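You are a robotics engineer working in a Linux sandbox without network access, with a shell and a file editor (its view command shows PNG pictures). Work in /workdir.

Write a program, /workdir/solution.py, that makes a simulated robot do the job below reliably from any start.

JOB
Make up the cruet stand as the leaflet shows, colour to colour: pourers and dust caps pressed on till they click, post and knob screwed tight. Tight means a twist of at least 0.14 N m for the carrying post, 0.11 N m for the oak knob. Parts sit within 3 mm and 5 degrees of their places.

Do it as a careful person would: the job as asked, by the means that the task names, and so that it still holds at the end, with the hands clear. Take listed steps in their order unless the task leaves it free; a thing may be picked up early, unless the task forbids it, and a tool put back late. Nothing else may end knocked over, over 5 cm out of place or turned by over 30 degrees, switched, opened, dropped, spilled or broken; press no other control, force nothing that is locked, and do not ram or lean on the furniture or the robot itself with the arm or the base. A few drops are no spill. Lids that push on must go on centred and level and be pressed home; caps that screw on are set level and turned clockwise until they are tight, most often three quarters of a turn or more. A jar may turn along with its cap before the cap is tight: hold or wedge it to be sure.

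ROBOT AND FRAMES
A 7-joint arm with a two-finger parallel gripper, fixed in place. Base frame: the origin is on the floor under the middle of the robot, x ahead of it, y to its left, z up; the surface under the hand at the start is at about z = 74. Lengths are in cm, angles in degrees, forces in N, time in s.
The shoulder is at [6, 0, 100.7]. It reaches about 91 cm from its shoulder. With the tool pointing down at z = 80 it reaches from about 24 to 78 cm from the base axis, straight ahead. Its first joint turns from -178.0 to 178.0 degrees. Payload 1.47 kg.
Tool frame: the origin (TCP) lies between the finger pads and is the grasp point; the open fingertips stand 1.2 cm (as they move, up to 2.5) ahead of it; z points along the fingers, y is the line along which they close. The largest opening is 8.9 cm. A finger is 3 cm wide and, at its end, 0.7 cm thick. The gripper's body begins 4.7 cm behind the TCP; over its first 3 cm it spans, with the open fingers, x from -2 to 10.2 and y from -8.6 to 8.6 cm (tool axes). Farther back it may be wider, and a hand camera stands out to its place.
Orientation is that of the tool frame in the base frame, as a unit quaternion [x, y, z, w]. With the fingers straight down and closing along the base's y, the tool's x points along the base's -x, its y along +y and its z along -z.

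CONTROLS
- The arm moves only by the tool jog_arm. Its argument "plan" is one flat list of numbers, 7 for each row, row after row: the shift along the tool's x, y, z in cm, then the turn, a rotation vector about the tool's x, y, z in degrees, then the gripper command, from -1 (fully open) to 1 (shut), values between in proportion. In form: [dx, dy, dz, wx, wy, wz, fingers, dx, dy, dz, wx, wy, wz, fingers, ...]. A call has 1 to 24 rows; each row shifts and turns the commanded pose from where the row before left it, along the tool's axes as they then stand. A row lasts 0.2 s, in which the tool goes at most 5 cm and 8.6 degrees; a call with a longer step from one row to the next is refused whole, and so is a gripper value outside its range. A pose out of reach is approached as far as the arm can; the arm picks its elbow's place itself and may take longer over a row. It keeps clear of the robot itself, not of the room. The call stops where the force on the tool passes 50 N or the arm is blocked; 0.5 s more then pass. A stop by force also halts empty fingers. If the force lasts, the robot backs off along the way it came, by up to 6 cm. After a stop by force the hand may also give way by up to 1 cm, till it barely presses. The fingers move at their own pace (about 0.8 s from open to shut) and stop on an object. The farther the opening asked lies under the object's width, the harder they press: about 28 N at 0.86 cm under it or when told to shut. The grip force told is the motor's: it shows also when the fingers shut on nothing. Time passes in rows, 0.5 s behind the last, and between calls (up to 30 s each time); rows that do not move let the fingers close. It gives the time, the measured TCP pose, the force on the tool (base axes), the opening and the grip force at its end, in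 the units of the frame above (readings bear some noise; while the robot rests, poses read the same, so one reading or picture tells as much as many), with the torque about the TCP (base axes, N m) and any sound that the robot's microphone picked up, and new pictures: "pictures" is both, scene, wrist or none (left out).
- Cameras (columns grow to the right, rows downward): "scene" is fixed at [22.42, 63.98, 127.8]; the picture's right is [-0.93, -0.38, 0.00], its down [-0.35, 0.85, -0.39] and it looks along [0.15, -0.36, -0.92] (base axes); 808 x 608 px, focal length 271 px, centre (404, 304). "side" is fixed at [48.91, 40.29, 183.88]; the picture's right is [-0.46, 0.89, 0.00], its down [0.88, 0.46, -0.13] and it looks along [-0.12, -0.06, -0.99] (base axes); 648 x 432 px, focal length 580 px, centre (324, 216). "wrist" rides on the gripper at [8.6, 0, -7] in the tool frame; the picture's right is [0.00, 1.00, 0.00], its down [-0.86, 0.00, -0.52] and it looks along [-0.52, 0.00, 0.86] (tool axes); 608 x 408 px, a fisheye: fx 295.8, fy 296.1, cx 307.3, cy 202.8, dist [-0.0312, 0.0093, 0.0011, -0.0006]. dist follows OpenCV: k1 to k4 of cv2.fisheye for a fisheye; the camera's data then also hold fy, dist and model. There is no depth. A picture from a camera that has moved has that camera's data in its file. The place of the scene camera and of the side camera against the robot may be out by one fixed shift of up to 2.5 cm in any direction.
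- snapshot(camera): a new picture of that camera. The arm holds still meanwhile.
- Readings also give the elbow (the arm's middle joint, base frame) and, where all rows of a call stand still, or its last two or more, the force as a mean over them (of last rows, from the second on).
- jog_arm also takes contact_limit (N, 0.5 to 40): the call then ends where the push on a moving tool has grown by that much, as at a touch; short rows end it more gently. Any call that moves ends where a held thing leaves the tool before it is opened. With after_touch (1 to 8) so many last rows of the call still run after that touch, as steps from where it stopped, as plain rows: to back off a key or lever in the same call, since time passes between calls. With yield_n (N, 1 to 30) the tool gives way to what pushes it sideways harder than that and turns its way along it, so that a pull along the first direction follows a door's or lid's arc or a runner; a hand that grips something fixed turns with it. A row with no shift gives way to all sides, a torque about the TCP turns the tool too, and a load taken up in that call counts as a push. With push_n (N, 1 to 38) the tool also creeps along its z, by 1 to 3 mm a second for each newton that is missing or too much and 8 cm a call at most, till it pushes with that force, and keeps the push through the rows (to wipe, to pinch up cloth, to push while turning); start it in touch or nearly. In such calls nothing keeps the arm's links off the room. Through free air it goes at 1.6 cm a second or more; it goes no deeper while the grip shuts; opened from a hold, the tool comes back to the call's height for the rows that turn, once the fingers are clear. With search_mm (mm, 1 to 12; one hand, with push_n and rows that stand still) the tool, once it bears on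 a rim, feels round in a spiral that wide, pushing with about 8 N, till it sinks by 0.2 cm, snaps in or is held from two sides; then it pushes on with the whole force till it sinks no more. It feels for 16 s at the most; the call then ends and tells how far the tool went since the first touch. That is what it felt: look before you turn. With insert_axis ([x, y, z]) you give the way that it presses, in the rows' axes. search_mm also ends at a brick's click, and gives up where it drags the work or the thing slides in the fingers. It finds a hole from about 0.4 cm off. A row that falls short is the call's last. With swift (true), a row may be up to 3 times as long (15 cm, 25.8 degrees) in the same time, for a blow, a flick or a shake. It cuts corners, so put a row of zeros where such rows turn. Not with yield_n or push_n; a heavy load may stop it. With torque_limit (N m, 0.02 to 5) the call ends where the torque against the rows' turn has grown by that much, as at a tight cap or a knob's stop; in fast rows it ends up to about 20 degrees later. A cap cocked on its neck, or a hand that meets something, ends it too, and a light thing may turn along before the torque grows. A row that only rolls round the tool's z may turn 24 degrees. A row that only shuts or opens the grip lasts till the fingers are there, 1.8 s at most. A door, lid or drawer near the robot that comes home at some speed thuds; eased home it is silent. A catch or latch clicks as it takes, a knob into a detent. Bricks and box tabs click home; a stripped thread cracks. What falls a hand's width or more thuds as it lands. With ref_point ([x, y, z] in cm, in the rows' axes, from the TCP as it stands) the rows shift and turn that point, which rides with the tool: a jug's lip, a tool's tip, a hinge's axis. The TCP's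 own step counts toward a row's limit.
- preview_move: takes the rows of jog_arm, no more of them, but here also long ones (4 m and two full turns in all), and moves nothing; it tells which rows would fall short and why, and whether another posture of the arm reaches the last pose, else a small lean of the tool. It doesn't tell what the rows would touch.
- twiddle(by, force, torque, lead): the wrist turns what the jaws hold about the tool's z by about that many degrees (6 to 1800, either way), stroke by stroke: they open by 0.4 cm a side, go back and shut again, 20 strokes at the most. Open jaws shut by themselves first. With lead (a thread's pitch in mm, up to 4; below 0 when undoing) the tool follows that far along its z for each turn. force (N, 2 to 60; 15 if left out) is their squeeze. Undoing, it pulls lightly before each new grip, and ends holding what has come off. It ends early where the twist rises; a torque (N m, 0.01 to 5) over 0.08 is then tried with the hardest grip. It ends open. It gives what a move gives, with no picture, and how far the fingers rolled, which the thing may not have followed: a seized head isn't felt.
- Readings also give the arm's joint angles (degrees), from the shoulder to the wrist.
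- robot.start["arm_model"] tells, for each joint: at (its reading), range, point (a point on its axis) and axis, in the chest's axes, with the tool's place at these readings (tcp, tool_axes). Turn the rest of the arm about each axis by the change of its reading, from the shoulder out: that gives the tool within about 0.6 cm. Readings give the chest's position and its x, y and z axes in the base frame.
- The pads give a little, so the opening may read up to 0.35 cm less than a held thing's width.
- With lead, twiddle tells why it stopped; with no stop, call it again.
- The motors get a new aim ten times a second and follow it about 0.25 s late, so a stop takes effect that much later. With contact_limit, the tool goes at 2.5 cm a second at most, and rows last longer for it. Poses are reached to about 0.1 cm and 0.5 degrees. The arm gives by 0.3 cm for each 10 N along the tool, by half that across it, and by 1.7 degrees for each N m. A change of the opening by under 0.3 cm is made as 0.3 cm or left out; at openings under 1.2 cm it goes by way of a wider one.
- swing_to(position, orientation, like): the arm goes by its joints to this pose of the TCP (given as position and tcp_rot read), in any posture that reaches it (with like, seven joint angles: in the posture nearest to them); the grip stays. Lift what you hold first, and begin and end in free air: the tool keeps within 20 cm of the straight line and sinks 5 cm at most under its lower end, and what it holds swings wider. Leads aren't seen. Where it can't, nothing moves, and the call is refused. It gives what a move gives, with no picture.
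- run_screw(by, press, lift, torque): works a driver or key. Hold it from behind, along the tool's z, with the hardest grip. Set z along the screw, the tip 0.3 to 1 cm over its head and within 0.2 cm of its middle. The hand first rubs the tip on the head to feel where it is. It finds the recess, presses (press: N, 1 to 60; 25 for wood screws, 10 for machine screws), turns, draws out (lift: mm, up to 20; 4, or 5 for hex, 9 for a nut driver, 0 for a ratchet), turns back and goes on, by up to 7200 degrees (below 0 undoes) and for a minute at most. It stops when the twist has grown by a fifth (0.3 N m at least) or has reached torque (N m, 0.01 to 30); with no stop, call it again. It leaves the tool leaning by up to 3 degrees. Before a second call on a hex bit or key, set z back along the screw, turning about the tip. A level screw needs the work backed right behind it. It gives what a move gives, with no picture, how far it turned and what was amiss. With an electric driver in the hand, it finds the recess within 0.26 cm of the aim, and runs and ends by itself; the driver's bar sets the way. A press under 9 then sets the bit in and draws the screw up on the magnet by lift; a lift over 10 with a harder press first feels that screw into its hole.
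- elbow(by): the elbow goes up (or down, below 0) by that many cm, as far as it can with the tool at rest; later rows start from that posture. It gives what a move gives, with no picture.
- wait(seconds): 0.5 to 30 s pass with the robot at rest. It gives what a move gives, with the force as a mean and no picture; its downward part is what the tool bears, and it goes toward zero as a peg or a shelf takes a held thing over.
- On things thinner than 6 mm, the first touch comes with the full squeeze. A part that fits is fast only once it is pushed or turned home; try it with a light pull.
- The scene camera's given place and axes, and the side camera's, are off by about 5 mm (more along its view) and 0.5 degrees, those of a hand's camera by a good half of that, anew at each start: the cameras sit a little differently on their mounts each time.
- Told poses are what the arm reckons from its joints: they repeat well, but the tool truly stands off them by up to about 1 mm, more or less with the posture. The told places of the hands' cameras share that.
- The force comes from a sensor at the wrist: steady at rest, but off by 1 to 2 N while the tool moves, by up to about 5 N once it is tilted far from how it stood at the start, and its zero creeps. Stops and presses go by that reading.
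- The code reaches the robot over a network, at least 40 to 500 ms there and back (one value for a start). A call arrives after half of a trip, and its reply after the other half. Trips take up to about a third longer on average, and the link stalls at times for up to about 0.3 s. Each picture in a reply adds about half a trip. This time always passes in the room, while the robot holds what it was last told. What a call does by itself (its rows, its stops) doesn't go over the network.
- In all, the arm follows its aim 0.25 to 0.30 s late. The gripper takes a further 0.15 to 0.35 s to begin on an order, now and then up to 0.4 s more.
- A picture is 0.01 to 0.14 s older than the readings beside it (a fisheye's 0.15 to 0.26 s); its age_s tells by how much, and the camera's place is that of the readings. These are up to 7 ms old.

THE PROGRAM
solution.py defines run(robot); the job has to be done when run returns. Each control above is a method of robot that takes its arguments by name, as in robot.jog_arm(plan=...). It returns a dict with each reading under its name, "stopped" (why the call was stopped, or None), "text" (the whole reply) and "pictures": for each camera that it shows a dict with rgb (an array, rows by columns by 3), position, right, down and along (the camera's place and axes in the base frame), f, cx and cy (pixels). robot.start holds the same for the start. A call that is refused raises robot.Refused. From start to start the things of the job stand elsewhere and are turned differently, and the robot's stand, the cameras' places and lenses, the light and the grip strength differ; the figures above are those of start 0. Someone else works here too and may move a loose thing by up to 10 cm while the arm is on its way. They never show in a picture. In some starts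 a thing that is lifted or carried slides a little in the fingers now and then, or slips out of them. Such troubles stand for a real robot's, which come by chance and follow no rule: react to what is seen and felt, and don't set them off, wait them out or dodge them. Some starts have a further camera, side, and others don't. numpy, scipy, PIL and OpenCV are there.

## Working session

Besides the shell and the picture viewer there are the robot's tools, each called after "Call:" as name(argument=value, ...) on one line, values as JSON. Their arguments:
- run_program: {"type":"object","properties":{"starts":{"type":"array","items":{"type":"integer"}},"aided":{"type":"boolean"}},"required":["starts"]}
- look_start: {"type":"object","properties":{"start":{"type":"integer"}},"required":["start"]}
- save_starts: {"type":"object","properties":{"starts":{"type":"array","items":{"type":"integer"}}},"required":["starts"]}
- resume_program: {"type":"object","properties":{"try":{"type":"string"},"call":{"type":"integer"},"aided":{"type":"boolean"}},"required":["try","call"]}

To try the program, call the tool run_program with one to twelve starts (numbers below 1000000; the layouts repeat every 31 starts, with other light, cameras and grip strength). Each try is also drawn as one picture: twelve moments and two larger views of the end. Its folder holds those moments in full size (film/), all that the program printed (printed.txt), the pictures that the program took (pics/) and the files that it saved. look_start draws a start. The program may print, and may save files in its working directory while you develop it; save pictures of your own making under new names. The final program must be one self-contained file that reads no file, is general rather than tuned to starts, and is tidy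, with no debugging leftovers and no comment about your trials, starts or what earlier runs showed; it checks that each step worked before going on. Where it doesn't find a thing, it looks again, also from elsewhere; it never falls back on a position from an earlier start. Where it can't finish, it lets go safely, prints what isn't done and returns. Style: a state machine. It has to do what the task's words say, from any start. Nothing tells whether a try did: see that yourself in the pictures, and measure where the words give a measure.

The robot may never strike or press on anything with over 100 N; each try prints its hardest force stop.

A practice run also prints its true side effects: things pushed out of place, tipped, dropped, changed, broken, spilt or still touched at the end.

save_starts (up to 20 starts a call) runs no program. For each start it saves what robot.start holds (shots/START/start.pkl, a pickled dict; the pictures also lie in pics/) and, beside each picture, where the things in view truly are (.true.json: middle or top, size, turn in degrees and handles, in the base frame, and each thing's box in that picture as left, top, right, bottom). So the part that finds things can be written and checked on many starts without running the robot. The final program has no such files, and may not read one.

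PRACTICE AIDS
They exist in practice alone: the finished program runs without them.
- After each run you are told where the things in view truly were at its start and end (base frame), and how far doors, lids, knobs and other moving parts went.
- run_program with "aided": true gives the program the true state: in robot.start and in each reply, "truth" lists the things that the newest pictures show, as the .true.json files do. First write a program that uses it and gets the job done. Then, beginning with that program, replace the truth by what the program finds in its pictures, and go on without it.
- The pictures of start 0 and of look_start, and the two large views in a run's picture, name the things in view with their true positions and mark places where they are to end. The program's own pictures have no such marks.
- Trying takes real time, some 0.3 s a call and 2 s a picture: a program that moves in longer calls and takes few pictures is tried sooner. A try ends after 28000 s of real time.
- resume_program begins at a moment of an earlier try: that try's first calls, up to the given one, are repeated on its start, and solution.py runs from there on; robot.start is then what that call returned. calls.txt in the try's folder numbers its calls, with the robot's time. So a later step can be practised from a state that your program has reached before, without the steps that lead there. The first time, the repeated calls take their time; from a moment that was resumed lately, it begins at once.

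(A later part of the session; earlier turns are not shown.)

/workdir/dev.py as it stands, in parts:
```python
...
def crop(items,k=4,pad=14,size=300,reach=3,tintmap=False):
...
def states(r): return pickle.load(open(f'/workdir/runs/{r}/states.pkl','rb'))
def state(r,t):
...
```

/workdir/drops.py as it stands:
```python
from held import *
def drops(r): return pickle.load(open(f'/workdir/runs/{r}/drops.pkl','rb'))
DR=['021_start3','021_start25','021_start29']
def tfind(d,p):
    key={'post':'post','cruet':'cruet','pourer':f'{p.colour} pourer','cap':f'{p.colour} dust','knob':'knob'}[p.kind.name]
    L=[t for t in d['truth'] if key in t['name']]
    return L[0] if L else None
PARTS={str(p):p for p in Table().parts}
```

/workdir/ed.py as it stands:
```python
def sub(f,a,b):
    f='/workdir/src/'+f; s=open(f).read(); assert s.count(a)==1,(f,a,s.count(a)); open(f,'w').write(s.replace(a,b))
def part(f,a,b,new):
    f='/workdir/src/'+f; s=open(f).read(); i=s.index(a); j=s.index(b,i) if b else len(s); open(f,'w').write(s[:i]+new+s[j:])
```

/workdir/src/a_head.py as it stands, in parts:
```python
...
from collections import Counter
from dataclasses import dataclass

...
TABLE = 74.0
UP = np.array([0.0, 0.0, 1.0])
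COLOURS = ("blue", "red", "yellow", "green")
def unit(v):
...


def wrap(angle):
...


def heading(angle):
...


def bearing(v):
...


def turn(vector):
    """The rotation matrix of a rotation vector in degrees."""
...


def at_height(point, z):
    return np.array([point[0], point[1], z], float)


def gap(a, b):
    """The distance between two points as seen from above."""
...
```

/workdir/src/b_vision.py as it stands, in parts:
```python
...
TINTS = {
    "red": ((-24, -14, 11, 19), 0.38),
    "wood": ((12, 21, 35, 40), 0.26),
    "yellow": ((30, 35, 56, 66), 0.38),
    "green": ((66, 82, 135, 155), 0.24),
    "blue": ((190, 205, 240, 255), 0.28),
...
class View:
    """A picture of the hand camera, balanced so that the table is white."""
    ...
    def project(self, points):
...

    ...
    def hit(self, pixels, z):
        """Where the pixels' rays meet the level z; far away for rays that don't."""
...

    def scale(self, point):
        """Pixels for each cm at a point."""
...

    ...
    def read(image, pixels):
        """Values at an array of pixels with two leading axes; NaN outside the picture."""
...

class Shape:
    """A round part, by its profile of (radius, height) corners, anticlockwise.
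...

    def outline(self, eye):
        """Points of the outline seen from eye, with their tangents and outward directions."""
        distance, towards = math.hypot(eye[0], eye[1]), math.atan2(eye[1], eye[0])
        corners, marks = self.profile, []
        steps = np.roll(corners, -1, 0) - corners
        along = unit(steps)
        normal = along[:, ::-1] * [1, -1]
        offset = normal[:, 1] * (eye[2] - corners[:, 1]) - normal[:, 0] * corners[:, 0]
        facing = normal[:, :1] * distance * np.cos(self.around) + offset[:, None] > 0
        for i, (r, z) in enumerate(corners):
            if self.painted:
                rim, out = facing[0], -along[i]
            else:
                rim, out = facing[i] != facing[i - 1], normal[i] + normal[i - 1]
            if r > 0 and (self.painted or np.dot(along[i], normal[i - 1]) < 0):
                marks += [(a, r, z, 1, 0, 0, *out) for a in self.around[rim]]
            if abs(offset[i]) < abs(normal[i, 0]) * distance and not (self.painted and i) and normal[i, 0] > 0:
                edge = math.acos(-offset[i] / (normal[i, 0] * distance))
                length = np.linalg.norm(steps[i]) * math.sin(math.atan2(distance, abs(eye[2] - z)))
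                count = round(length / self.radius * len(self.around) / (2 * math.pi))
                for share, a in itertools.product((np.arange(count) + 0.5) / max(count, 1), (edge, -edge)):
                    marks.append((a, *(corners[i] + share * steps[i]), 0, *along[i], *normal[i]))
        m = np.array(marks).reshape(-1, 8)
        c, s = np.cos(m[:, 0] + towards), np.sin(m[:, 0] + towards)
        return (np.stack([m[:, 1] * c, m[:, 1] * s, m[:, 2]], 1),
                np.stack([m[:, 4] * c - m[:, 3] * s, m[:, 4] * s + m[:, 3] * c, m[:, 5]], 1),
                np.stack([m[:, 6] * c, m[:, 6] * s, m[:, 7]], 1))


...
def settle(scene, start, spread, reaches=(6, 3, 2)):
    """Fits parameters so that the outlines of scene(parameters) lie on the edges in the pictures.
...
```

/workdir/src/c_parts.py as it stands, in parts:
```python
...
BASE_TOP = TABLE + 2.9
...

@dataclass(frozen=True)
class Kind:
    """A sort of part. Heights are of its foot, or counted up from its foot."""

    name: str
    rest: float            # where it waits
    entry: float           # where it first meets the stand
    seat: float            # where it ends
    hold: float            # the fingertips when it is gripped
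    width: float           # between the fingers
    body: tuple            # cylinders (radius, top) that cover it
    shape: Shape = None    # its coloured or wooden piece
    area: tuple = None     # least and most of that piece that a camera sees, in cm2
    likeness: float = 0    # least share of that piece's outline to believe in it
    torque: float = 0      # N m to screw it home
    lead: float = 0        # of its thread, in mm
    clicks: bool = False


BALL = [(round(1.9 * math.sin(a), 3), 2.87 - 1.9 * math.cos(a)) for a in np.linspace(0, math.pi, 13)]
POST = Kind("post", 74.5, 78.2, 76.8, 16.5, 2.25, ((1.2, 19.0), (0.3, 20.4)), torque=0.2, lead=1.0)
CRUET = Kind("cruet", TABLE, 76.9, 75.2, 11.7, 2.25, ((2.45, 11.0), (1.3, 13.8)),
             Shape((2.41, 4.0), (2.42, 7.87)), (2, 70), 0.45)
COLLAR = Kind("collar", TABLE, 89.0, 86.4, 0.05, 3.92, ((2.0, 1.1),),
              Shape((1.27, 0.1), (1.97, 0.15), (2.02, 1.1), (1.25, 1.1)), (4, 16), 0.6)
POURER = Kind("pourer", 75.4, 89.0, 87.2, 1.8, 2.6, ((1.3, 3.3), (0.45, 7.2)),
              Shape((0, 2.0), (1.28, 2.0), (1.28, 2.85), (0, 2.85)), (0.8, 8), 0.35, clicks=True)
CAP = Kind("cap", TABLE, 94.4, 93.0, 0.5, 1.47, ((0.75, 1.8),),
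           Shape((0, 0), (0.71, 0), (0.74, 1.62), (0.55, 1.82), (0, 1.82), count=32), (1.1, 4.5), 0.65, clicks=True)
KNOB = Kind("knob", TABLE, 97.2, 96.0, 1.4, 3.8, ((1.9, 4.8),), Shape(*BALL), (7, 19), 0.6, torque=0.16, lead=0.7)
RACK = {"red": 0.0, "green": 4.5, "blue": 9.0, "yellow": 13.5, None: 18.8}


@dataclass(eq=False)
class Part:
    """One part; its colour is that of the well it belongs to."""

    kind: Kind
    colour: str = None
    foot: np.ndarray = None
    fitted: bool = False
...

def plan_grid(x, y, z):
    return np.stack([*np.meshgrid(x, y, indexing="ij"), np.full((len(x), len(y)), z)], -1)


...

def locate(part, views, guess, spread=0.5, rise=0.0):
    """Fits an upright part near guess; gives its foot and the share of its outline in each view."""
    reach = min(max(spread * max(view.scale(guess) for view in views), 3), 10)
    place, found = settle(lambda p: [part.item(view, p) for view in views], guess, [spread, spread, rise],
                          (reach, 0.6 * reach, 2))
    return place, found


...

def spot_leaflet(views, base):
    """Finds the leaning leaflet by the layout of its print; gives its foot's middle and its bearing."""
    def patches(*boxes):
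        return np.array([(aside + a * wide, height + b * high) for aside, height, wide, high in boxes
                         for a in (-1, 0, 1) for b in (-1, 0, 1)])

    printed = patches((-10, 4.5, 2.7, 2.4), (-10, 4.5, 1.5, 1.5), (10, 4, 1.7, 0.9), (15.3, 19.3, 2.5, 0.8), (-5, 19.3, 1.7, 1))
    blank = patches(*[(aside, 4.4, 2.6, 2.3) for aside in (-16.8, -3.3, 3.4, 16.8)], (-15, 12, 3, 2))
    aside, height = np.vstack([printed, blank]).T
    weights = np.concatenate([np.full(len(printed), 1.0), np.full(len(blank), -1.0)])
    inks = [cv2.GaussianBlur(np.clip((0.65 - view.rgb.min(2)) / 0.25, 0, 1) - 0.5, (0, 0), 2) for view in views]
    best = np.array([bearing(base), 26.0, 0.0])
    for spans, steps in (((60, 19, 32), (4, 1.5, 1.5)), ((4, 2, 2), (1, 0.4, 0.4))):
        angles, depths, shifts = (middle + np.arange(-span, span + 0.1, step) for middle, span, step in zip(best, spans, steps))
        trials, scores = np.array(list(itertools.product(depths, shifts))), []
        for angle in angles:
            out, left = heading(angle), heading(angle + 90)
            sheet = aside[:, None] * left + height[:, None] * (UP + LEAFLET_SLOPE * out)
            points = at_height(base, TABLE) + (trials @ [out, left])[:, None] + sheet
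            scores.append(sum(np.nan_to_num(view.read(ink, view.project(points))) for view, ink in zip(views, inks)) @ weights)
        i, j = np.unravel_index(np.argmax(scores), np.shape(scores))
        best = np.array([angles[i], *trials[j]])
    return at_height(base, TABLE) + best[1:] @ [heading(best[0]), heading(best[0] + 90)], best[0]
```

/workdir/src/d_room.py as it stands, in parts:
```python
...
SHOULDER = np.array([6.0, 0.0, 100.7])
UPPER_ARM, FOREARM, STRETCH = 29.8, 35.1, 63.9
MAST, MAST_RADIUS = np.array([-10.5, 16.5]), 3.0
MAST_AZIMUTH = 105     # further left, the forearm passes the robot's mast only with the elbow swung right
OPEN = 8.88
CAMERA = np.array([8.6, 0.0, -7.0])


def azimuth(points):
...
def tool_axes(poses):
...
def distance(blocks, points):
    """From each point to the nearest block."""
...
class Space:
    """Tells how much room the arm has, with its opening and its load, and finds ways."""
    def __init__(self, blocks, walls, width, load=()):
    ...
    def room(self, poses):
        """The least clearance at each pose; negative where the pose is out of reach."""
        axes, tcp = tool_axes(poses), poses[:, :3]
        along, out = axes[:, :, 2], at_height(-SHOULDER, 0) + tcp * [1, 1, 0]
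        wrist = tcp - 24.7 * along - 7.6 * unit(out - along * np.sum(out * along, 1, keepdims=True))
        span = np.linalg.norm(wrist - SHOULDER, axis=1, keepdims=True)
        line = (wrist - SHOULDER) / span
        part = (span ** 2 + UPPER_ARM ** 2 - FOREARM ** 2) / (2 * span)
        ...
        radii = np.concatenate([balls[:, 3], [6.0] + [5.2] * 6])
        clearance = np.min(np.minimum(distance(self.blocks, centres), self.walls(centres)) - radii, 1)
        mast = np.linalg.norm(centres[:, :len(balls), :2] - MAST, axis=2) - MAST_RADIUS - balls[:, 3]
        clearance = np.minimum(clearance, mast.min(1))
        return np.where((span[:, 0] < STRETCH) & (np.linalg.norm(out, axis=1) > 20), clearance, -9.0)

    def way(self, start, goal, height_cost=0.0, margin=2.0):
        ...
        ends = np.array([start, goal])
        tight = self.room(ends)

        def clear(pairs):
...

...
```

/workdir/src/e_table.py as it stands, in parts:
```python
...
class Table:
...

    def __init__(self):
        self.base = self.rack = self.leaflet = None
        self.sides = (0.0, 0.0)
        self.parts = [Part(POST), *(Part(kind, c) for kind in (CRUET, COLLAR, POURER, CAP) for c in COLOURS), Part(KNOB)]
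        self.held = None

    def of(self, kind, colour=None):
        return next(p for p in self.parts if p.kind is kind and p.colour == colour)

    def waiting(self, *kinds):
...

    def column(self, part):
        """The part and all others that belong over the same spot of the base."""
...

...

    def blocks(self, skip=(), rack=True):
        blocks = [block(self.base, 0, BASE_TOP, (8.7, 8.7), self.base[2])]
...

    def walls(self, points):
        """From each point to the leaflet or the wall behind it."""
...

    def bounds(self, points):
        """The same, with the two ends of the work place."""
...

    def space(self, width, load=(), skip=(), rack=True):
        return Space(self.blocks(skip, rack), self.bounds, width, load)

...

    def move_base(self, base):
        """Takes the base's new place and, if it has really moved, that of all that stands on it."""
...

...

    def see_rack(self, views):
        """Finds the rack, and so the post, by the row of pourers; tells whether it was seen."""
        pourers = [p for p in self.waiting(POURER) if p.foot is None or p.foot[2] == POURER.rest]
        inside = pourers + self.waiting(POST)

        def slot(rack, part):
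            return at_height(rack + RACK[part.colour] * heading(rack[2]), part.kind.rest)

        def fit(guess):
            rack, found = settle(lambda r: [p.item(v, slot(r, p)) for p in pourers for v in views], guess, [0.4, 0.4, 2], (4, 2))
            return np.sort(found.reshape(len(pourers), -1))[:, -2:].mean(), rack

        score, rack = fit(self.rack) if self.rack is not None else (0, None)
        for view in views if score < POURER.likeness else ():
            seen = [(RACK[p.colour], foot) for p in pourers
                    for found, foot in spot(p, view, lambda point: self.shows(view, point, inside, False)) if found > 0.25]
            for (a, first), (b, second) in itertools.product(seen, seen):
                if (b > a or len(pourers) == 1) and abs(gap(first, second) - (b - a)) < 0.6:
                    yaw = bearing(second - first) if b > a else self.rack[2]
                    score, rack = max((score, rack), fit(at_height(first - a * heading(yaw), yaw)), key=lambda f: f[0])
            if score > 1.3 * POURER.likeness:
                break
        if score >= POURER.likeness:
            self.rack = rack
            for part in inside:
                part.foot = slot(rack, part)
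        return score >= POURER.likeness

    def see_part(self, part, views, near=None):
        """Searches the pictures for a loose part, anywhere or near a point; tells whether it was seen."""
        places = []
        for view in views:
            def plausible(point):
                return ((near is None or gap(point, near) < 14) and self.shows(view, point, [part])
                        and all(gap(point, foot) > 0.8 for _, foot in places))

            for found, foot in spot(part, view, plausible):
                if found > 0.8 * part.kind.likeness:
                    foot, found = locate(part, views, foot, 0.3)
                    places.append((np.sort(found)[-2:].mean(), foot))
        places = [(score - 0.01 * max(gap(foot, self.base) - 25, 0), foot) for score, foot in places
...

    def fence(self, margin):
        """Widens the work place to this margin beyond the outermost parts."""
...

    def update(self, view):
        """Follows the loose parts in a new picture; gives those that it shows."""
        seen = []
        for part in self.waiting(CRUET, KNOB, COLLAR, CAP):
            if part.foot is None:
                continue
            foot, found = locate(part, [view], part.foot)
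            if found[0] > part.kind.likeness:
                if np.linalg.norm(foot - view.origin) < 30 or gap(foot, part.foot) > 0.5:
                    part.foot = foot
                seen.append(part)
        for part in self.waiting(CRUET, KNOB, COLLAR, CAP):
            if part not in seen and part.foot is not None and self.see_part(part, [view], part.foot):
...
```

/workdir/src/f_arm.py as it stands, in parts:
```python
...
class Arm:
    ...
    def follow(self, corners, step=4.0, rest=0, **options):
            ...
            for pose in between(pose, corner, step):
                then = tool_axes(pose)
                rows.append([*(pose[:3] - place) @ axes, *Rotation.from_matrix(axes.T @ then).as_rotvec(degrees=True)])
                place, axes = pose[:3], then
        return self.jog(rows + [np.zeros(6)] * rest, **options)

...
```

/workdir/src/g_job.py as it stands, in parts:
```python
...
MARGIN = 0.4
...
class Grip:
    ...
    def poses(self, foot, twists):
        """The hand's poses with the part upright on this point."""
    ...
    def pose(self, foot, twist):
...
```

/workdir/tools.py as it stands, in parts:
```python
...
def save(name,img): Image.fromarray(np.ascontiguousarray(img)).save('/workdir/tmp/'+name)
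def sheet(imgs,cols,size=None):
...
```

View /workdir/tmp/a.png

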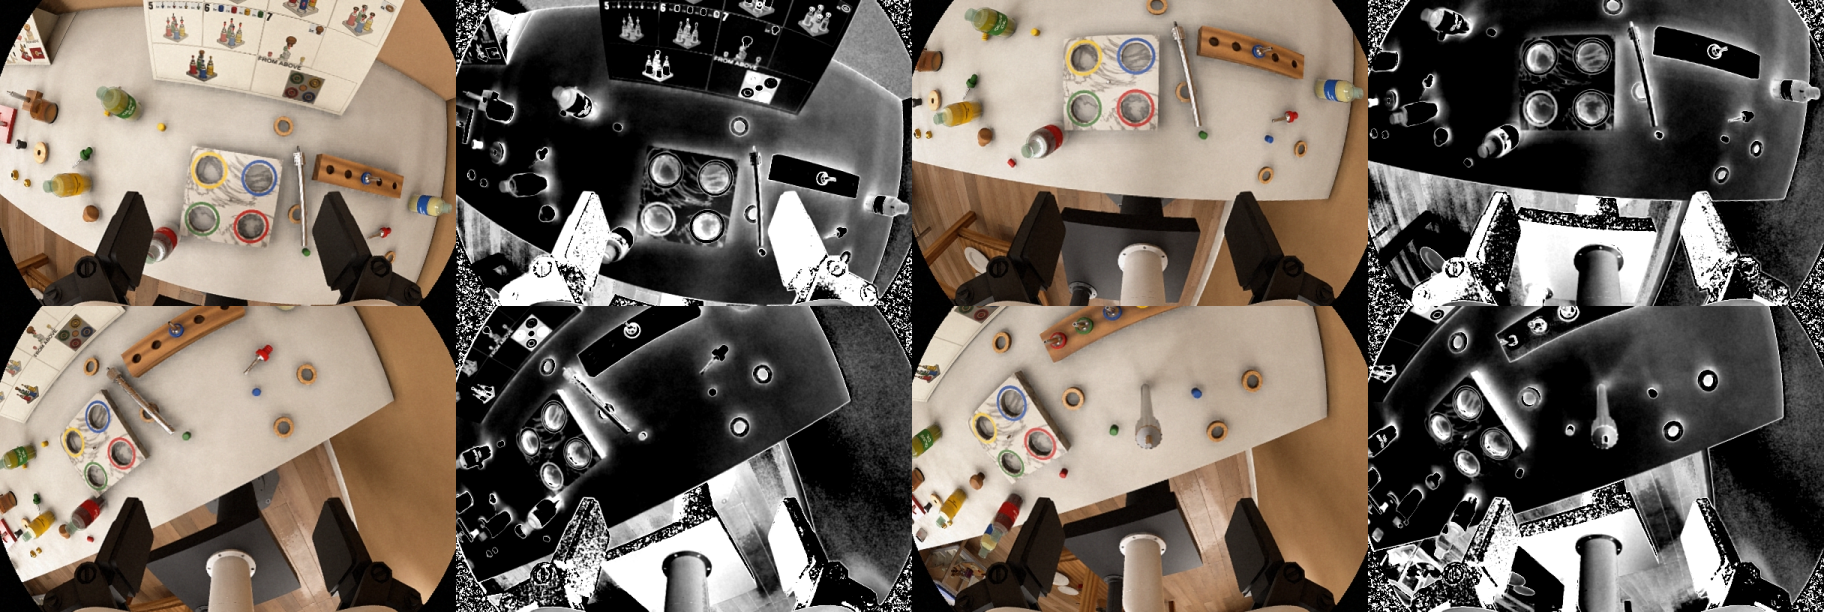

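```bash
cd /workdir && cp -r src src_v1 && python - <<'EOF'
from ed import *
sub('a_head.py','from dataclasses import dataclass','from dataclasses import dataclass, replace')
sub('a_head.py','''def at_height(''','''def tipped(tilt, yaw):
    """The axes of something that is tilted from upright towards a bearing."""
    return turn(tilt * heading(yaw + 90))


def at_height(''')

sub('b_vision.py','''        m = np.array(marks).reshape(-1, 8)
''','''        m = np.array(marks).reshape(-1, 8)
        if corners[0, 0] == 0:
            m = m[~self._covered(m, np.array([distance, 0, eye[2]]))]
''')
sub('b_vision.py','''    def outline(self, eye):''','''    def _covered(self, marks, eye):
        """Which marks have the solid itself before or behind them."""
        angle, r, z = marks[:, :3].T
        points = np.stack([r * np.cos(angle), r * np.sin(angle), z], 1)[:, None]
        sight = points + np.arange(-3, 3, 0.2)[:, None] * unit(points - eye)
        radius = np.interp(sight[..., 2], self.profile[:, 1], self.profile[:, 0], 0, 0)
        return np.any(np.hypot(sight[..., 0], sight[..., 1]) < radius - 0.12, 1)

    def outline(self, eye):''')

part('c_parts.py','@dataclass(frozen=True)','def plan_grid','''@dataclass(frozen=True)
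class Kind:
    """A sort of part. Heights are of its foot, or counted up from its foot."""

    name: str
    rest: float            # where it waits
    entry: float           # where it first meets the stand
    seat: float            # where it ends
    hold: float            # the fingertips when it is gripped upright
    waist: float           # the middle of what is gripped
    width: float           # between the fingers
    body: tuple            # cylinders (radius, top) that cover it
    shape: Shape = None    # its coloured or wooden piece, as far as it shows when it waits
    area: tuple = None     # least and most of that piece that a camera sees, in cm2
    likeness: float = 0    # least share of that piece's outline to believe in it
    whole: Shape = None    # all of that piece
    tilts: tuple = (0,)    # at which it comes to rest after a fall
    torque: float = 0      # N m to screw it home
    lead: float = 0        # of its thread, in mm
    turns: float = 0       # that its thread takes
    clicks: bool = False

    @property
    def length(self):
        return self.body[-1][1]

    @property
    def balls(self):
        """Balls (height, radius) along its axis that cover it."""
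        bottoms = [0] + [top for _, top in self.body]
        return [(height, radius) for (radius, top), bottom in zip(self.body, bottoms)
                for height in np.linspace(min(bottom + radius, top), top, math.ceil((top - bottom) / 2) + 1)]

    def foot_height(self, tilt):
        """Of its foot over what it rests on at this tilt."""
        return {0: 0, 180: self.length}.get(abs(tilt), self.width / 2 - self.waist * math.cos(math.radians(tilt)))


BALL = [(round(1.9 * math.sin(a), 3), 2.87 - 1.9 * math.cos(a)) for a in np.linspace(0, math.pi, 13)]
POST = Kind("post", rest=74.5, entry=78.2, seat=76.8, hold=16.5, waist=17.7, width=2.27,
            body=((1.2, 19.0), (0.3, 20.4)), torque=0.2, lead=1.0, turns=4)
CRUET = Kind("cruet", rest=TABLE, entry=76.9, seat=75.2, hold=11.7, waist=12.7, width=2.27,
             body=((2.45, 11.0), (1.3, 13.8)), shape=Shape((2.41, 4.0), (2.42, 7.87)), area=(2, 70), likeness=0.45)
COLLAR = Kind("collar", rest=TABLE, entry=89.0, seat=86.4, hold=0.05, waist=0.6, width=3.94, body=((2.0, 1.1),),
              shape=Shape((1.27, 0.1), (1.97, 0.15), (2.02, 1.1), (1.25, 1.1)), area=(4, 16), likeness=0.6)
POURER = Kind("pourer", rest=75.4, entry=89.0, seat=87.2, hold=1.8, waist=2.35, width=2.6,
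              body=((1.3, 3.3), (0.45, 7.2)), shape=Shape((0, 2.0), (1.28, 2.0), (1.28, 2.85), (0, 2.85)),
              area=(0.8, 9), likeness=0.35, tilts=(0, 90), clicks=True,
              whole=Shape((0, 0), (0.72, 0), (0.87, 0.4), (0.87, 1.8), (1.28, 1.81), (1.28, 2.85), (0, 2.85)))
CAP = Kind("cap", rest=TABLE, entry=94.4, seat=93.0, hold=0.5, waist=0.9, width=1.47, body=((0.75, 1.8),),
           shape=Shape((0, 0), (0.71, 0), (0.74, 1.62), (0.55, 1.82), (0, 1.82), count=32),
           area=(1.1, 4.5), likeness=0.65, tilts=(0, 90, 180), clicks=True)
KNOB = Kind("knob", rest=TABLE, entry=97.2, seat=96.0, hold=1.4, waist=2.87, width=3.82, body=((1.9, 4.8),),
            shape=Shape(*BALL), area=(7, 19), likeness=0.6, whole=Shape((0, 0), (1.05, 0), (1.05, 1.3), *BALL[3:]),
            tilts=(0, 72), torque=0.16, lead=0.7, turns=6)
RACK = {"red": 0.0, "green": 4.5, "blue": 9.0, "yellow": 13.5, None: 18.8}


@dataclass(eq=False)
class Part:
    """One part; its colour is that of the well it belongs to."""

    kind: Kind
    colour: str = None
    foot: np.ndarray = None
    tilt: float = 0.0
    yaw: float = 0.0       # the bearing towards which it is tilted
    astray: bool = False   # it was dropped or put down, and may rest any way round
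    fitted: bool = False

    def __str__(self):
        return f"{self.kind.name} ({self.colour})" if self.colour else self.kind.name

    @property
    def tint(self):
        return "wood" if self.kind in (COLLAR, KNOB) else self.colour

    @property
    def shape(self):
        return self.kind.whole if self.astray and self.kind.whole else self.kind.shape

    @property
    def lies(self):
        return 45 < abs(self.tilt) < 135

    @property
    def racked(self):
        return self.kind.rest > TABLE and not self.astray

    @property
    def up(self):
        return tipped(self.tilt, self.yaw)[:, 2]

    @property
    def waist(self):
        return self.foot + self.kind.waist * self.up

    def at(self, foot, tilt=0.0, yaw=0.0):
        """The same part, thought of as being there."""
        return replace(self, foot=foot, tilt=tilt, yaw=yaw)

    def adopt(self, other):
        self.foot, self.tilt, self.yaw = other.foot, other.tilt, other.yaw

    def item(self, view):
        return view, self.shape, self.tint, self.foot, tipped(self.tilt, self.yaw)

    def blocks(self):
        if not self.tilt:
            return [block(self.foot, radius, self.foot[2] + top) for radius, top in self.kind.body]
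        centres = [(self.foot + height * self.up, radius) for height, radius in self.kind.balls]
        return [block(centre, radius, centre[2] + radius) for centre, radius in centres]


''')
part('c_parts.py','def locate(','def spot_leaflet(','''def shows_right_end(cap, view):
    """From 1, where the end of a cap that faces the camera is open or shut as it should be, to -1."""
    axes = tipped(cap.tilt, cap.yaw)
    facing = unit(view.origin - cap.waist) @ axes[:, 2]
    ring = np.array([heading(angle) for angle in range(0, 360, 45)])
    points = cap.foot + (np.array([0.15 * ring, 0.6 * ring]) + (facing > 0) * cap.kind.length * UP) @ axes.T
    middle, rim = view.read(view.value, view.project(points)).mean(1)
    shut = np.clip(np.nan_to_num(middle / max(rim, 0.01), nan=0.75) / 0.2 - 3.75, -1, 1)
    return shut * np.clip(3 * facing, -1, 1)


def locate(guess, views, spread=0.5, rise=0.0):
    """Fits a part near where it is thought to be; gives it as seen, and the share of its outline in each view."""
    def posed(p):
        return guess.at(p[:3] - guess.kind.waist * tipped(guess.tilt, p[3])[:, 2], guess.tilt, p[3])

    reach = min(max(spread * max(view.scale(guess.foot) for view in views), 3), 10)
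    values, found = settle(lambda p: [*map(posed(p).item, views)], [*guess.waist, guess.yaw],
                           [spread, spread, rise, 15 * guess.lies], (reach, 0.6 * reach, 2))
    seen = posed(values)
    if seen.kind is CAP and seen.astray:
        found *= [0.85 + 0.2 * shows_right_end(seen, view) for view in views]
    return seen, found


def blobs(part, view):
    """The middle and the area, in pixels, of each patch that has this part's tint."""
    tint = view.tint(part.tint)
    count, labels, boxes, _ = cv2.connectedComponentsWithStats(np.uint8(tint > TINTS[part.tint][1]))
    for label in range(1, count):
        left, top, width, height, area = boxes[label]
        if 12 <= area <= 25000:
            window = np.s_[top:top + height, left:left + width]
            weight = np.float32(labels[window] == label)
            if part.shape.painted:
                weight = np.maximum(weight * tint[window] - 0.8 * np.percentile(tint[window][weight > 0], 95), 0)
            yield np.array(center_of_mass(weight))[::-1] + (left, top), area


def spot(part, view, plausible):
    """All ways in which the picture seems to show this part, as pairs of the part seen and how well it fits."""
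    kind, shape, sightings = part.kind, part.shape, []
    stances = list(itertools.product((TABLE, BASE_TOP), kind.tilts)) if part.astray else [(kind.rest, 0)]
    for (pixel, area), (floor, tilt) in itertools.product(blobs(part, view), stances):
        middle = view.hit(pixel, floor + kind.foot_height(tilt) + shape.middle * math.cos(math.radians(tilt)))
        if shape.painted:
            middle = middle + 0.8 * shape.radius * unit(at_height(middle - view.origin, 0))
        if kind.area[0] < area / view.scale(middle) ** 2 < kind.area[1] and plausible(middle, floor):
            guesses = [part.at(middle - shape.middle * tipped(tilt, yaw)[:, 2], tilt, yaw)
                       for yaw in range(0, 360, 30 if 0 < tilt < 180 else 360)]
            fits = [locate(guess, [view], 0.5 * shape.radius) for guess in guesses]
            sightings += sorted(((seen, found[0]) for seen, found in fits), key=lambda fit: fit[1])[-2:]
    return sightings


''')

# ---- room
sub('d_room.py','UPPER_ARM, FOREARM, STRETCH = 29.8, 35.1, 63.9\n','UPPER_ARM, FOREARM, STRETCH, FOLD = 29.8, 35.1, 63.9, 17.0\nLEAST_PITCH, MOST_PITCH = -41, 71\n')
sub('d_room.py','''        clearance = np.min(np.minimum(distance(self.blocks, centres), self.walls(centres)) - radii, 1)
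        mast = np.linalg.norm(centres[:, :len(balls), :2] - MAST, axis=2) - MAST_RADIUS - balls[:, 3]
        clearance = np.minimum(clearance, mast.min(1))
        return np.where((span[:, 0] < STRETCH) & (np.linalg.norm(out, axis=1) > 20), clearance, -9.0)
''','''        things = np.minimum(distance(self.blocks, centres), self.walls(centres)) - radii
        table = (centres[..., 2] - radii - TABLE)[:, radii > 1]
        mast = np.linalg.norm(centres[:, :len(balls), :2] - MAST, axis=2) - MAST_RADIUS - balls[:, 3]
        reach = np.column_stack([STRETCH - span, span - FOLD, np.linalg.norm(out, axis=1) - 20,
                                 poses[:, 4] - LEAST_PITCH, MOST_PITCH - poses[:, 4]])
        return np.hstack([things, table, mast, MARGIN + 4 * reach]).min(1)
''')
sub('d_room.py','OPEN = 8.88\n','OPEN = 8.88\nMARGIN = 0.4           # the least room in which to take or fit a part\n')
sub('d_room.py','        tight = self.room(ends)\n','        tight = np.maximum(self.room(ends), -2)\n')

# ---- table
part('e_table.py','    def __init__(self):','    def of(','''    def __init__(self):
        self.base = self.rack = self.leaflet = self.held = None
        self.sides = (0.0, 0.0)
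        self.homes = []
        self.parts = [Part(POST), *(Part(kind, colour) for kind in (CRUET, COLLAR, POURER, CAP) for colour in COLOURS),
                      Part(KNOB)]

''')
sub('e_table.py','''    def column(self''','''    def due(self):
        """The kind of part that the leaflet asks for next, or None."""
        return next((p.kind for p in self.parts if not p.fitted), None)

    def column(self''')
part('e_table.py','    def blocks(','    def walls(','''    def furniture(self, sunk=0.0):
        """The blocks of the base and the rack."""
        blocks = [block(self.base, 0, BASE_TOP - sunk, (8.7, 8.7), self.base[2])]
        if self.rack is not None:
            blocks.append(block(self.rack + 9.5 * heading(self.rack[2]), 0, 77.1 - sunk, (12.1, 2.8), self.rack[2]))
        return blocks

    def blocks(self, skip=(), sunk=0.0):
        return self.furniture(sunk) + [block for p in self.parts if p.foot is not None and p not in (self.held, *skip)
                                       for block in p.blocks()]

''')
part('e_table.py','    def space(','    def move_base(','''    def space(self, width, load=(), skip=(), sunk=0.0):
        return Space(self.blocks(skip, sunk), self.bounds, width, load)

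    def shows(self, view, point, skip=()):
        """Whether a point is within reach and no known thing hides it."""
        sight = point + np.arange(0, 25, 0.7)[:, None] * unit(view.origin - point)
        return (20 < gap(point, SHOULDER) < 92 and self.walls(sight[:6]).min() > 0
                and distance(self.blocks(skip), sight).min() > 0)

    def free_spots(self, near):
        """Clear spots, best first. They lie between places where parts stood, and so on the table."""
        spots = np.array([a + share * (b - a) for a, b in itertools.combinations(self.homes, 2)
                          for share in (0.25, 0.5, 0.75)])
        clear = np.minimum(distance(self.blocks(), spots), self.bounds(spots))
        score = (np.minimum(clear, 14) - 0.05 * np.linalg.norm(spots - near, axis=1)
                 - 0.3 * abs(np.linalg.norm((spots - SHOULDER)[:, :2], axis=1) - 52))
        chosen = []
        for i in np.argsort(-score):
            if clear[i] > 4 and azimuth(spots[i]) < MAST_AZIMUTH and all(gap(spots[i], s) > 6 for s in chosen):
                chosen.append(spots[i])
        return chosen

''')
part('e_table.py','    def see_rack(','    def fence(','''    def see_rack(self, views):
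        """Finds the rack, and so the post, by the row of pourers; tells whether it was seen."""
        inside = [p for p in self.waiting(POURER, POST) if p.racked]
        pourers = [p for p in inside if p.kind is POURER]

        def slotted(part, rack):
            return part.at(at_height(rack + RACK[part.colour] * heading(rack[2]), part.kind.rest))

        def fit(guess):
            rack, found = settle(lambda r: [slotted(p, r).item(view) for p in pourers for view in views],
                                 guess, [0.4, 0.4, 2], (4, 2))
            return np.sort(found.reshape(len(pourers), -1))[:, -2:].mean(), rack

        score, rack = fit(self.rack) if self.rack is not None and pourers else (0, None)
        for view in views if score < POURER.likeness else ():
            row = [(RACK[p.colour], seen.foot) for p in pourers
                   for seen, found in spot(p, view, lambda point, _: self.shows(view, point, inside)) if found > 0.25]
            for (a, first), (b, second) in itertools.product(row, row):
                if (b > a or len(pourers) == 1) and abs(gap(first, second) - (b - a)) < 0.6:
                    yaw = bearing(second - first) if b > a else self.rack[2]
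                    score, rack = max((score, rack), fit(at_height(first - a * heading(yaw), yaw)), key=lambda f: f[0])
            if score > 1.3 * POURER.likeness:
                break
        if score >= POURER.likeness:
            self.rack = rack
            for part in inside:
                part.adopt(slotted(part, rack))
        return score >= POURER.likeness

    def see_part(self, part, views, near=None):
        """Searches the pictures for a loose part, anywhere or near a point; tells whether it was seen."""
        sightings = []

        def plausible(point, floor):
            return ((near is None or gap(point, near) < 14) and self.shows(view, point, [part])
                    and (floor == TABLE or distance(self.furniture(), at_height(point, TABLE)) == 0)
                    and (part.astray or all(gap(point, seen.foot) > 0.8 for seen, _ in sightings)))

        for view in views:
            for guess, found in spot(part, view, plausible):
                if found > 0.8 * part.kind.likeness:
                    raised = guess.foot[2] - guess.kind.foot_height(guess.tilt) > TABLE + 1
                    seen, found = locate(guess, views, 0.3, float(raised))
                    sightings.append((seen, np.sort(found)[-2:].mean()))
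        sightings = [(seen, score - 0.01 * max(gap(seen.foot, self.base) - 25, 0)) for seen, score in sightings
                     if score > part.kind.likeness]
        if sightings:
            part.adopt(max(sightings, key=lambda sighting: sighting[1])[0])
        return bool(sightings)

    def identify(self, views):
        """Finds the parts whose places aren't known, the large ones first."""
        for kind in (CRUET, POURER, POST, KNOB, COLLAR, CAP):
            for part in self.waiting(kind):
                if part.foot is None and part.racked:
                    self.see_rack(views)
                elif part.foot is None and part.shape:
                    self.see_part(part, views)

''')
part('e_table.py','    def update(',None,'''    def update(self, view):
        """Follows the parts that stand on the table in a new picture; gives those that it shows."""
        standing = [p for p in self.waiting(CRUET, KNOB, COLLAR, CAP) if p.foot is not None and not p.astray]
        shown = []
        for part in standing:
            seen, found = locate(part, [view])
            if found[0] > part.kind.likeness:
                if np.linalg.norm(seen.foot - view.origin) < 30 or gap(seen.foot, part.foot) > 0.5:
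                    part.adopt(seen)
                shown.append(part)
        return shown + [p for p in standing if p not in shown and self.see_part(p, [view], p.foot)]
''')

# ---- arm
sub('f_arm.py','''                then = tool_axes(pose)
                rows.append([*(pose[:3] - place) @ axes, *Rotation.from_matrix(axes.T @ then).as_rotvec(degrees=True)])
                place, axes = pose[:3], then
''','''                spin = Rotation.from_matrix(axes.T @ tool_axes(pose)).as_rotvec(degrees=True)
                count = math.ceil(np.linalg.norm(spin) / 8.5 + 1e-9)
                for _ in range(count):
                    rows.append([*(pose[:3] - place) @ axes / count, *spin / count])
                    axes = axes @ turn(spin / count)
                place = pose[:3]
''')
EOF
cat > t4.py <<'EOF'
from drops import *
import time
ims=[]
for r in DR:
  S,tb=state(r,states(r)[0]['time'])
  for p in tb.parts: p.foot=None
  D=drops(r); R=[d for d in D if d['tag']=='round']; RV=[View(d['pic'],d['fix']) for d in R]
  jobs=[(d['tag'][:-6],[View(d['pic'],d['fix'])],d) for d in D if 'close' in d['tag']]+[(n,RV,dict(truth=sum((d['truth'] for d in R),[]),tag='round')) for n in sorted({d['tag'][:-6] for d in D if 'close' in d['tag']})]
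  for n,V,d in jobs:
    p=[q for q in tb.parts if str(q)==n][0]
    if p.kind in(POST,CRUET): continue
    t=tfind(d,p)
    if t and t['centre'][2]<70: continue
    p.astray=True; t0=time.time(); ok=tb.see_part(p,V,None if len(V)>1 else d['pose']); t0=time.time()-t0
    if ok:
        c=p.foot+p.kind.length/2*p.up; sh=locate(p,V,0.2)[1]
        print(r[4:],n,len(V),f'{t0:.1f}s',p.tilt,round(wrap(p.yaw)),np.sort(sh)[-2:].round(2),t and (t['tilt'],(c-t['centre']).round(2)))
        v=V[sh.argmax()]
        if p.tilt or p.kind is KNOB: ims.append(label(crop([p.item(v)],size=170,pad=8),f'{p.tilt} {wrap(p.yaw):.0f}'))
    else: print(r[4:],n,len(V),'unseen',t and t['tilt'])
    p.foot=None
save('a.png',sheet(ims,9))
EOF
python t4.py
```

```text
start3 knob 1 unseen None
start3 knob 1 0.2s 72 -45 [0.85] None
start3 knob 1 0.2s 72 -44 [0.86] None
start3 pourer (yellow) 1 0.2s 90 -8 [0.57] (90, array([0.03, 0.01, 0.  ]))
start3 pourer (yellow) 1 0.3s 90 -11 [0.51] (90, array([ 0.12, -0.09,  0.  ]))
start3 pourer (yellow) 1 unseen 90
start3 pourer (green) 1 0.2s 90 140 [0.58] (90, array([-0.13, -0.04,  0.  ]))
start3 pourer (green) 1 0.1s 90 139 [0.53] (90, array([-0.13, -0.09,  0.  ]))
start3 pourer (green) 1 0.1s 90 143 [0.57] (90, array([-0.16, -0.07,  0.  ]))
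start3 pourer (red) 1 0.1s 90 108 [0.54] (90, array([-0.08, -0.02,  0.  ]))
start3 pourer (red) 1 0.1s 90 107 [0.58] (90, array([-0.06, -0.  ,  0.  ]))
start3 pourer (red) 1 0.1s 90 113 [0.55] (90, array([-0.11, -0.04,  0.  ]))
start3 cap (red) 1 0.1s 90 -130 [0.68] (90, array([-0.02, -0.05,  0.03]))
start3 cap (red) 1 0.2s 90 -132 [0.9] (90, array([-0.1 , -0.09,  0.03]))
start3 cap (red) 1 0.3s 90 -129 [0.81] (90, array([-0.08, -0.06,  0.03]))
start3 cap (yellow) 1 0.2s 0 0 [1.04] (0, array([-0.01, -0.1 ,  0.  ]))
start3 cap (yellow) 1 0.1s 0 0 [1.02] (0, array([-0.05, -0.06,  0.  ]))
start3 cap (yellow) 1 0.1s 0 0 [1.03] (0, array([-0.03, -0.06,  0.  ]))
start3 cap (red) 6 1.2s 90 -128 [0.81 0.92] (90, array([-0.12, -0.1 ,  0.03]))
start3 cap (yellow) 6 3.4s 0 0 [1.01 1.03] (0, array([-0.04, -0.06,  0.  ]))
start3 knob 6 5.2s 72 -45 [0.91 0.91] None
start3 pourer (green) 6 2.9s 90 139 [0.84 0.86] (90, array([-0.16, -0.04,  0.  ]))
start3 pourer (red) 6 2.6s 90 108 [0.73 0.74] (90, array([-0.03, -0.02,  0.  ]))
start3 pourer (yellow) 6 5.4s 90 62 [0.71 0.79] (90, array([-0.15, -5.02,  0.  ]))
start25 knob 1 0.1s 0 0 [0.78] None
start25 knob 1 0.2s 0 0 [0.88] None
start25 knob 1 unseen None
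start25 pourer (yellow) 1 0.1s 90 -83 [0.61] (90, array([-0.05,  0.03,  0.  ]))
start25 pourer (yellow) 1 0.1s 90 -83 [0.57] (90, array([-0.14,  0.04,  0.  ]))
start25 pourer (yellow) 1 0.2s 90 -78 [0.58] (90, array([-0.02,  0.11,  0.  ]))
start25 pourer (green) 1 0.2s 90 -173 [0.58] (90, array([0.01, 0.02, 0.  ]))
start25 pourer (green) 1 0.1s 90 -176 [0.62] (90, array([-0.02,  0.04,  0.  ]))
start25 pourer (green) 1 0.1s 90 -170 [0.61] (90, array([-0.05,  0.02,  0.  ]))
start25 cap (blue) 1 0.1s 0 0 [1.04] None
start25 cap (blue) 1 0.1s 0 0 [1.03] None
start25 cap (blue) 1 0.1s 0 0 [1.04] None
start25 cap (red) 1 0.1s 0 0 [1.04] (0, array([0.03, 0.12, 0.  ]))
start25 cap (red) 1 0.2s 0 0 [1.04] (0, array([-0.01,  0.1 ,  0.  ]))
start25 cap (red) 1 0.2s 0 0 [1.04] (0, array([-0.03,  0.13,  0.  ]))
start25 cap (green) 1 0.1s 0 0 [1.04] (0, array([0.02, 0.09, 0.  ]))
start25 cap (green) 1 0.1s 0 0 [1.04] (0, array([-0.01,  0.06,  0.  ]))
start25 cap (green) 1 0.1s 0 0 [1.04] (0, array([-0.01,  0.1 ,  0.  ]))
start25 cap (blue) 6 1.6s 0 0 [1.02 1.03] None
start25 cap (green) 6 1.9s 0 0 [1.02 1.04] (0, array([0.02, 0.15, 0.  ]))
start25 cap (red) 6 1.5s 0 0 [1.02 1.02] (0, array([0.01, 0.14, 0.  ]))
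start25 knob 6 4.1s 0 0 [0.46 0.77] None
start25 pourer (green) 6 3.5s 90 -173 [0.77 0.79] (90, array([-0.05,  0.06,  0.  ]))
start25 pourer (yellow) 6 5.6s 90 -79 [0.84 0.85] (90, array([0.03, 0.12, 0.  ]))
start29 knob 1 unseen None
start29 knob 1 unseen None
start29 knob 1 unseen None
start29 pourer (yellow) 1 0.1s 90 -172 [0.65] (90, array([-0.08, -0.11,  0.  ]))
start29 pourer (yellow) 1 0.1s 90 -167 [0.54] (90, array([-0.13, -0.15,  0.  ]))
start29 pourer (yellow) 1 0.1s 90 -169 [0.56] (90, array([-0.1 , -0.13,  0.  ]))
start29 pourer (green) 1 0.1s 90 -97 [0.62] (90, array([-0.03, -0.09,  0.  ]))
start29 pourer (green) 1 0.2s 90 -98 [0.51] (90, array([-0.04, -0.09,  0.  ]))
start29 pourer (green) 1 0.1s 90 -102 [0.52] (90, array([-0.07, -0.04,  0.  ]))
start29 pourer (red) 1 0.1s 90 24 [0.59] (90, array([ 0.03, -0.25,  0.  ]))
start29 pourer (red) 1 0.1s 90 27 [0.54] (90, array([ 0.05, -0.08,  0.  ]))
start29 pourer (red) 1 0.1s 90 24 [0.52] (90, array([-0.01, -0.12,  0.  ]))
start29 cap (blue) 1 0.2s 0 0 [1.03] None
start29 cap (blue) 1 0.2s 0 0 [1.04] None
start29 cap (blue) 1 0.3s 0 0 [1.04] None
start29 cap (red) 1 0.1s 180 0 [0.97] (180, array([-0.02, -0.15, -0.  ]))
start29 cap (red) 1 0.1s 180 0 [0.97] (180, array([-0.06, -0.1 , -0.  ]))
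start29 cap (red) 1 0.1s 180 0 [0.94] (180, array([ 0.02, -0.12, -0.  ]))
start29 cap (green) 1 0.1s 0 0 [1.03] (0, array([-0.13, -0.17,  0.  ]))
start29 cap (green) 1 0.1s 0 0 [1.04] (0, array([-0.11, -0.14,  0.  ]))
start29 cap (green) 1 0.1s 0 0 [1.04] (0, array([-0.07, -0.16,  0.  ]))
start29 cap (blue) 6 2.4s 0 0 [1.04 1.04] None
start29 cap (green) 6 1.5s 0 0 [0.94 0.97] (0, array([-0.06, -0.19,  0.  ]))
start29 cap (red) 6 1.1s 180 0 [0.85 0.89] (180, array([ 0.03, -0.19, -0.  ]))
start29 knob 6 3.7s 0 0 [0.5  0.83] None
start29 pourer (green) 6 4.2s 90 -99 [0.86 0.91] (90, array([-0.06, -0.19,  0.  ]))
start29 pourer (red) 6 3.4s 90 29 [0.83 0.87] (90, array([ 0.05, -0.03,  0.  ]))
start29 pourer (yellow) 6 5.5s 90 -173 [0.8  0.83] (90, array([-0.11, -0.09,  0.  ]))
```

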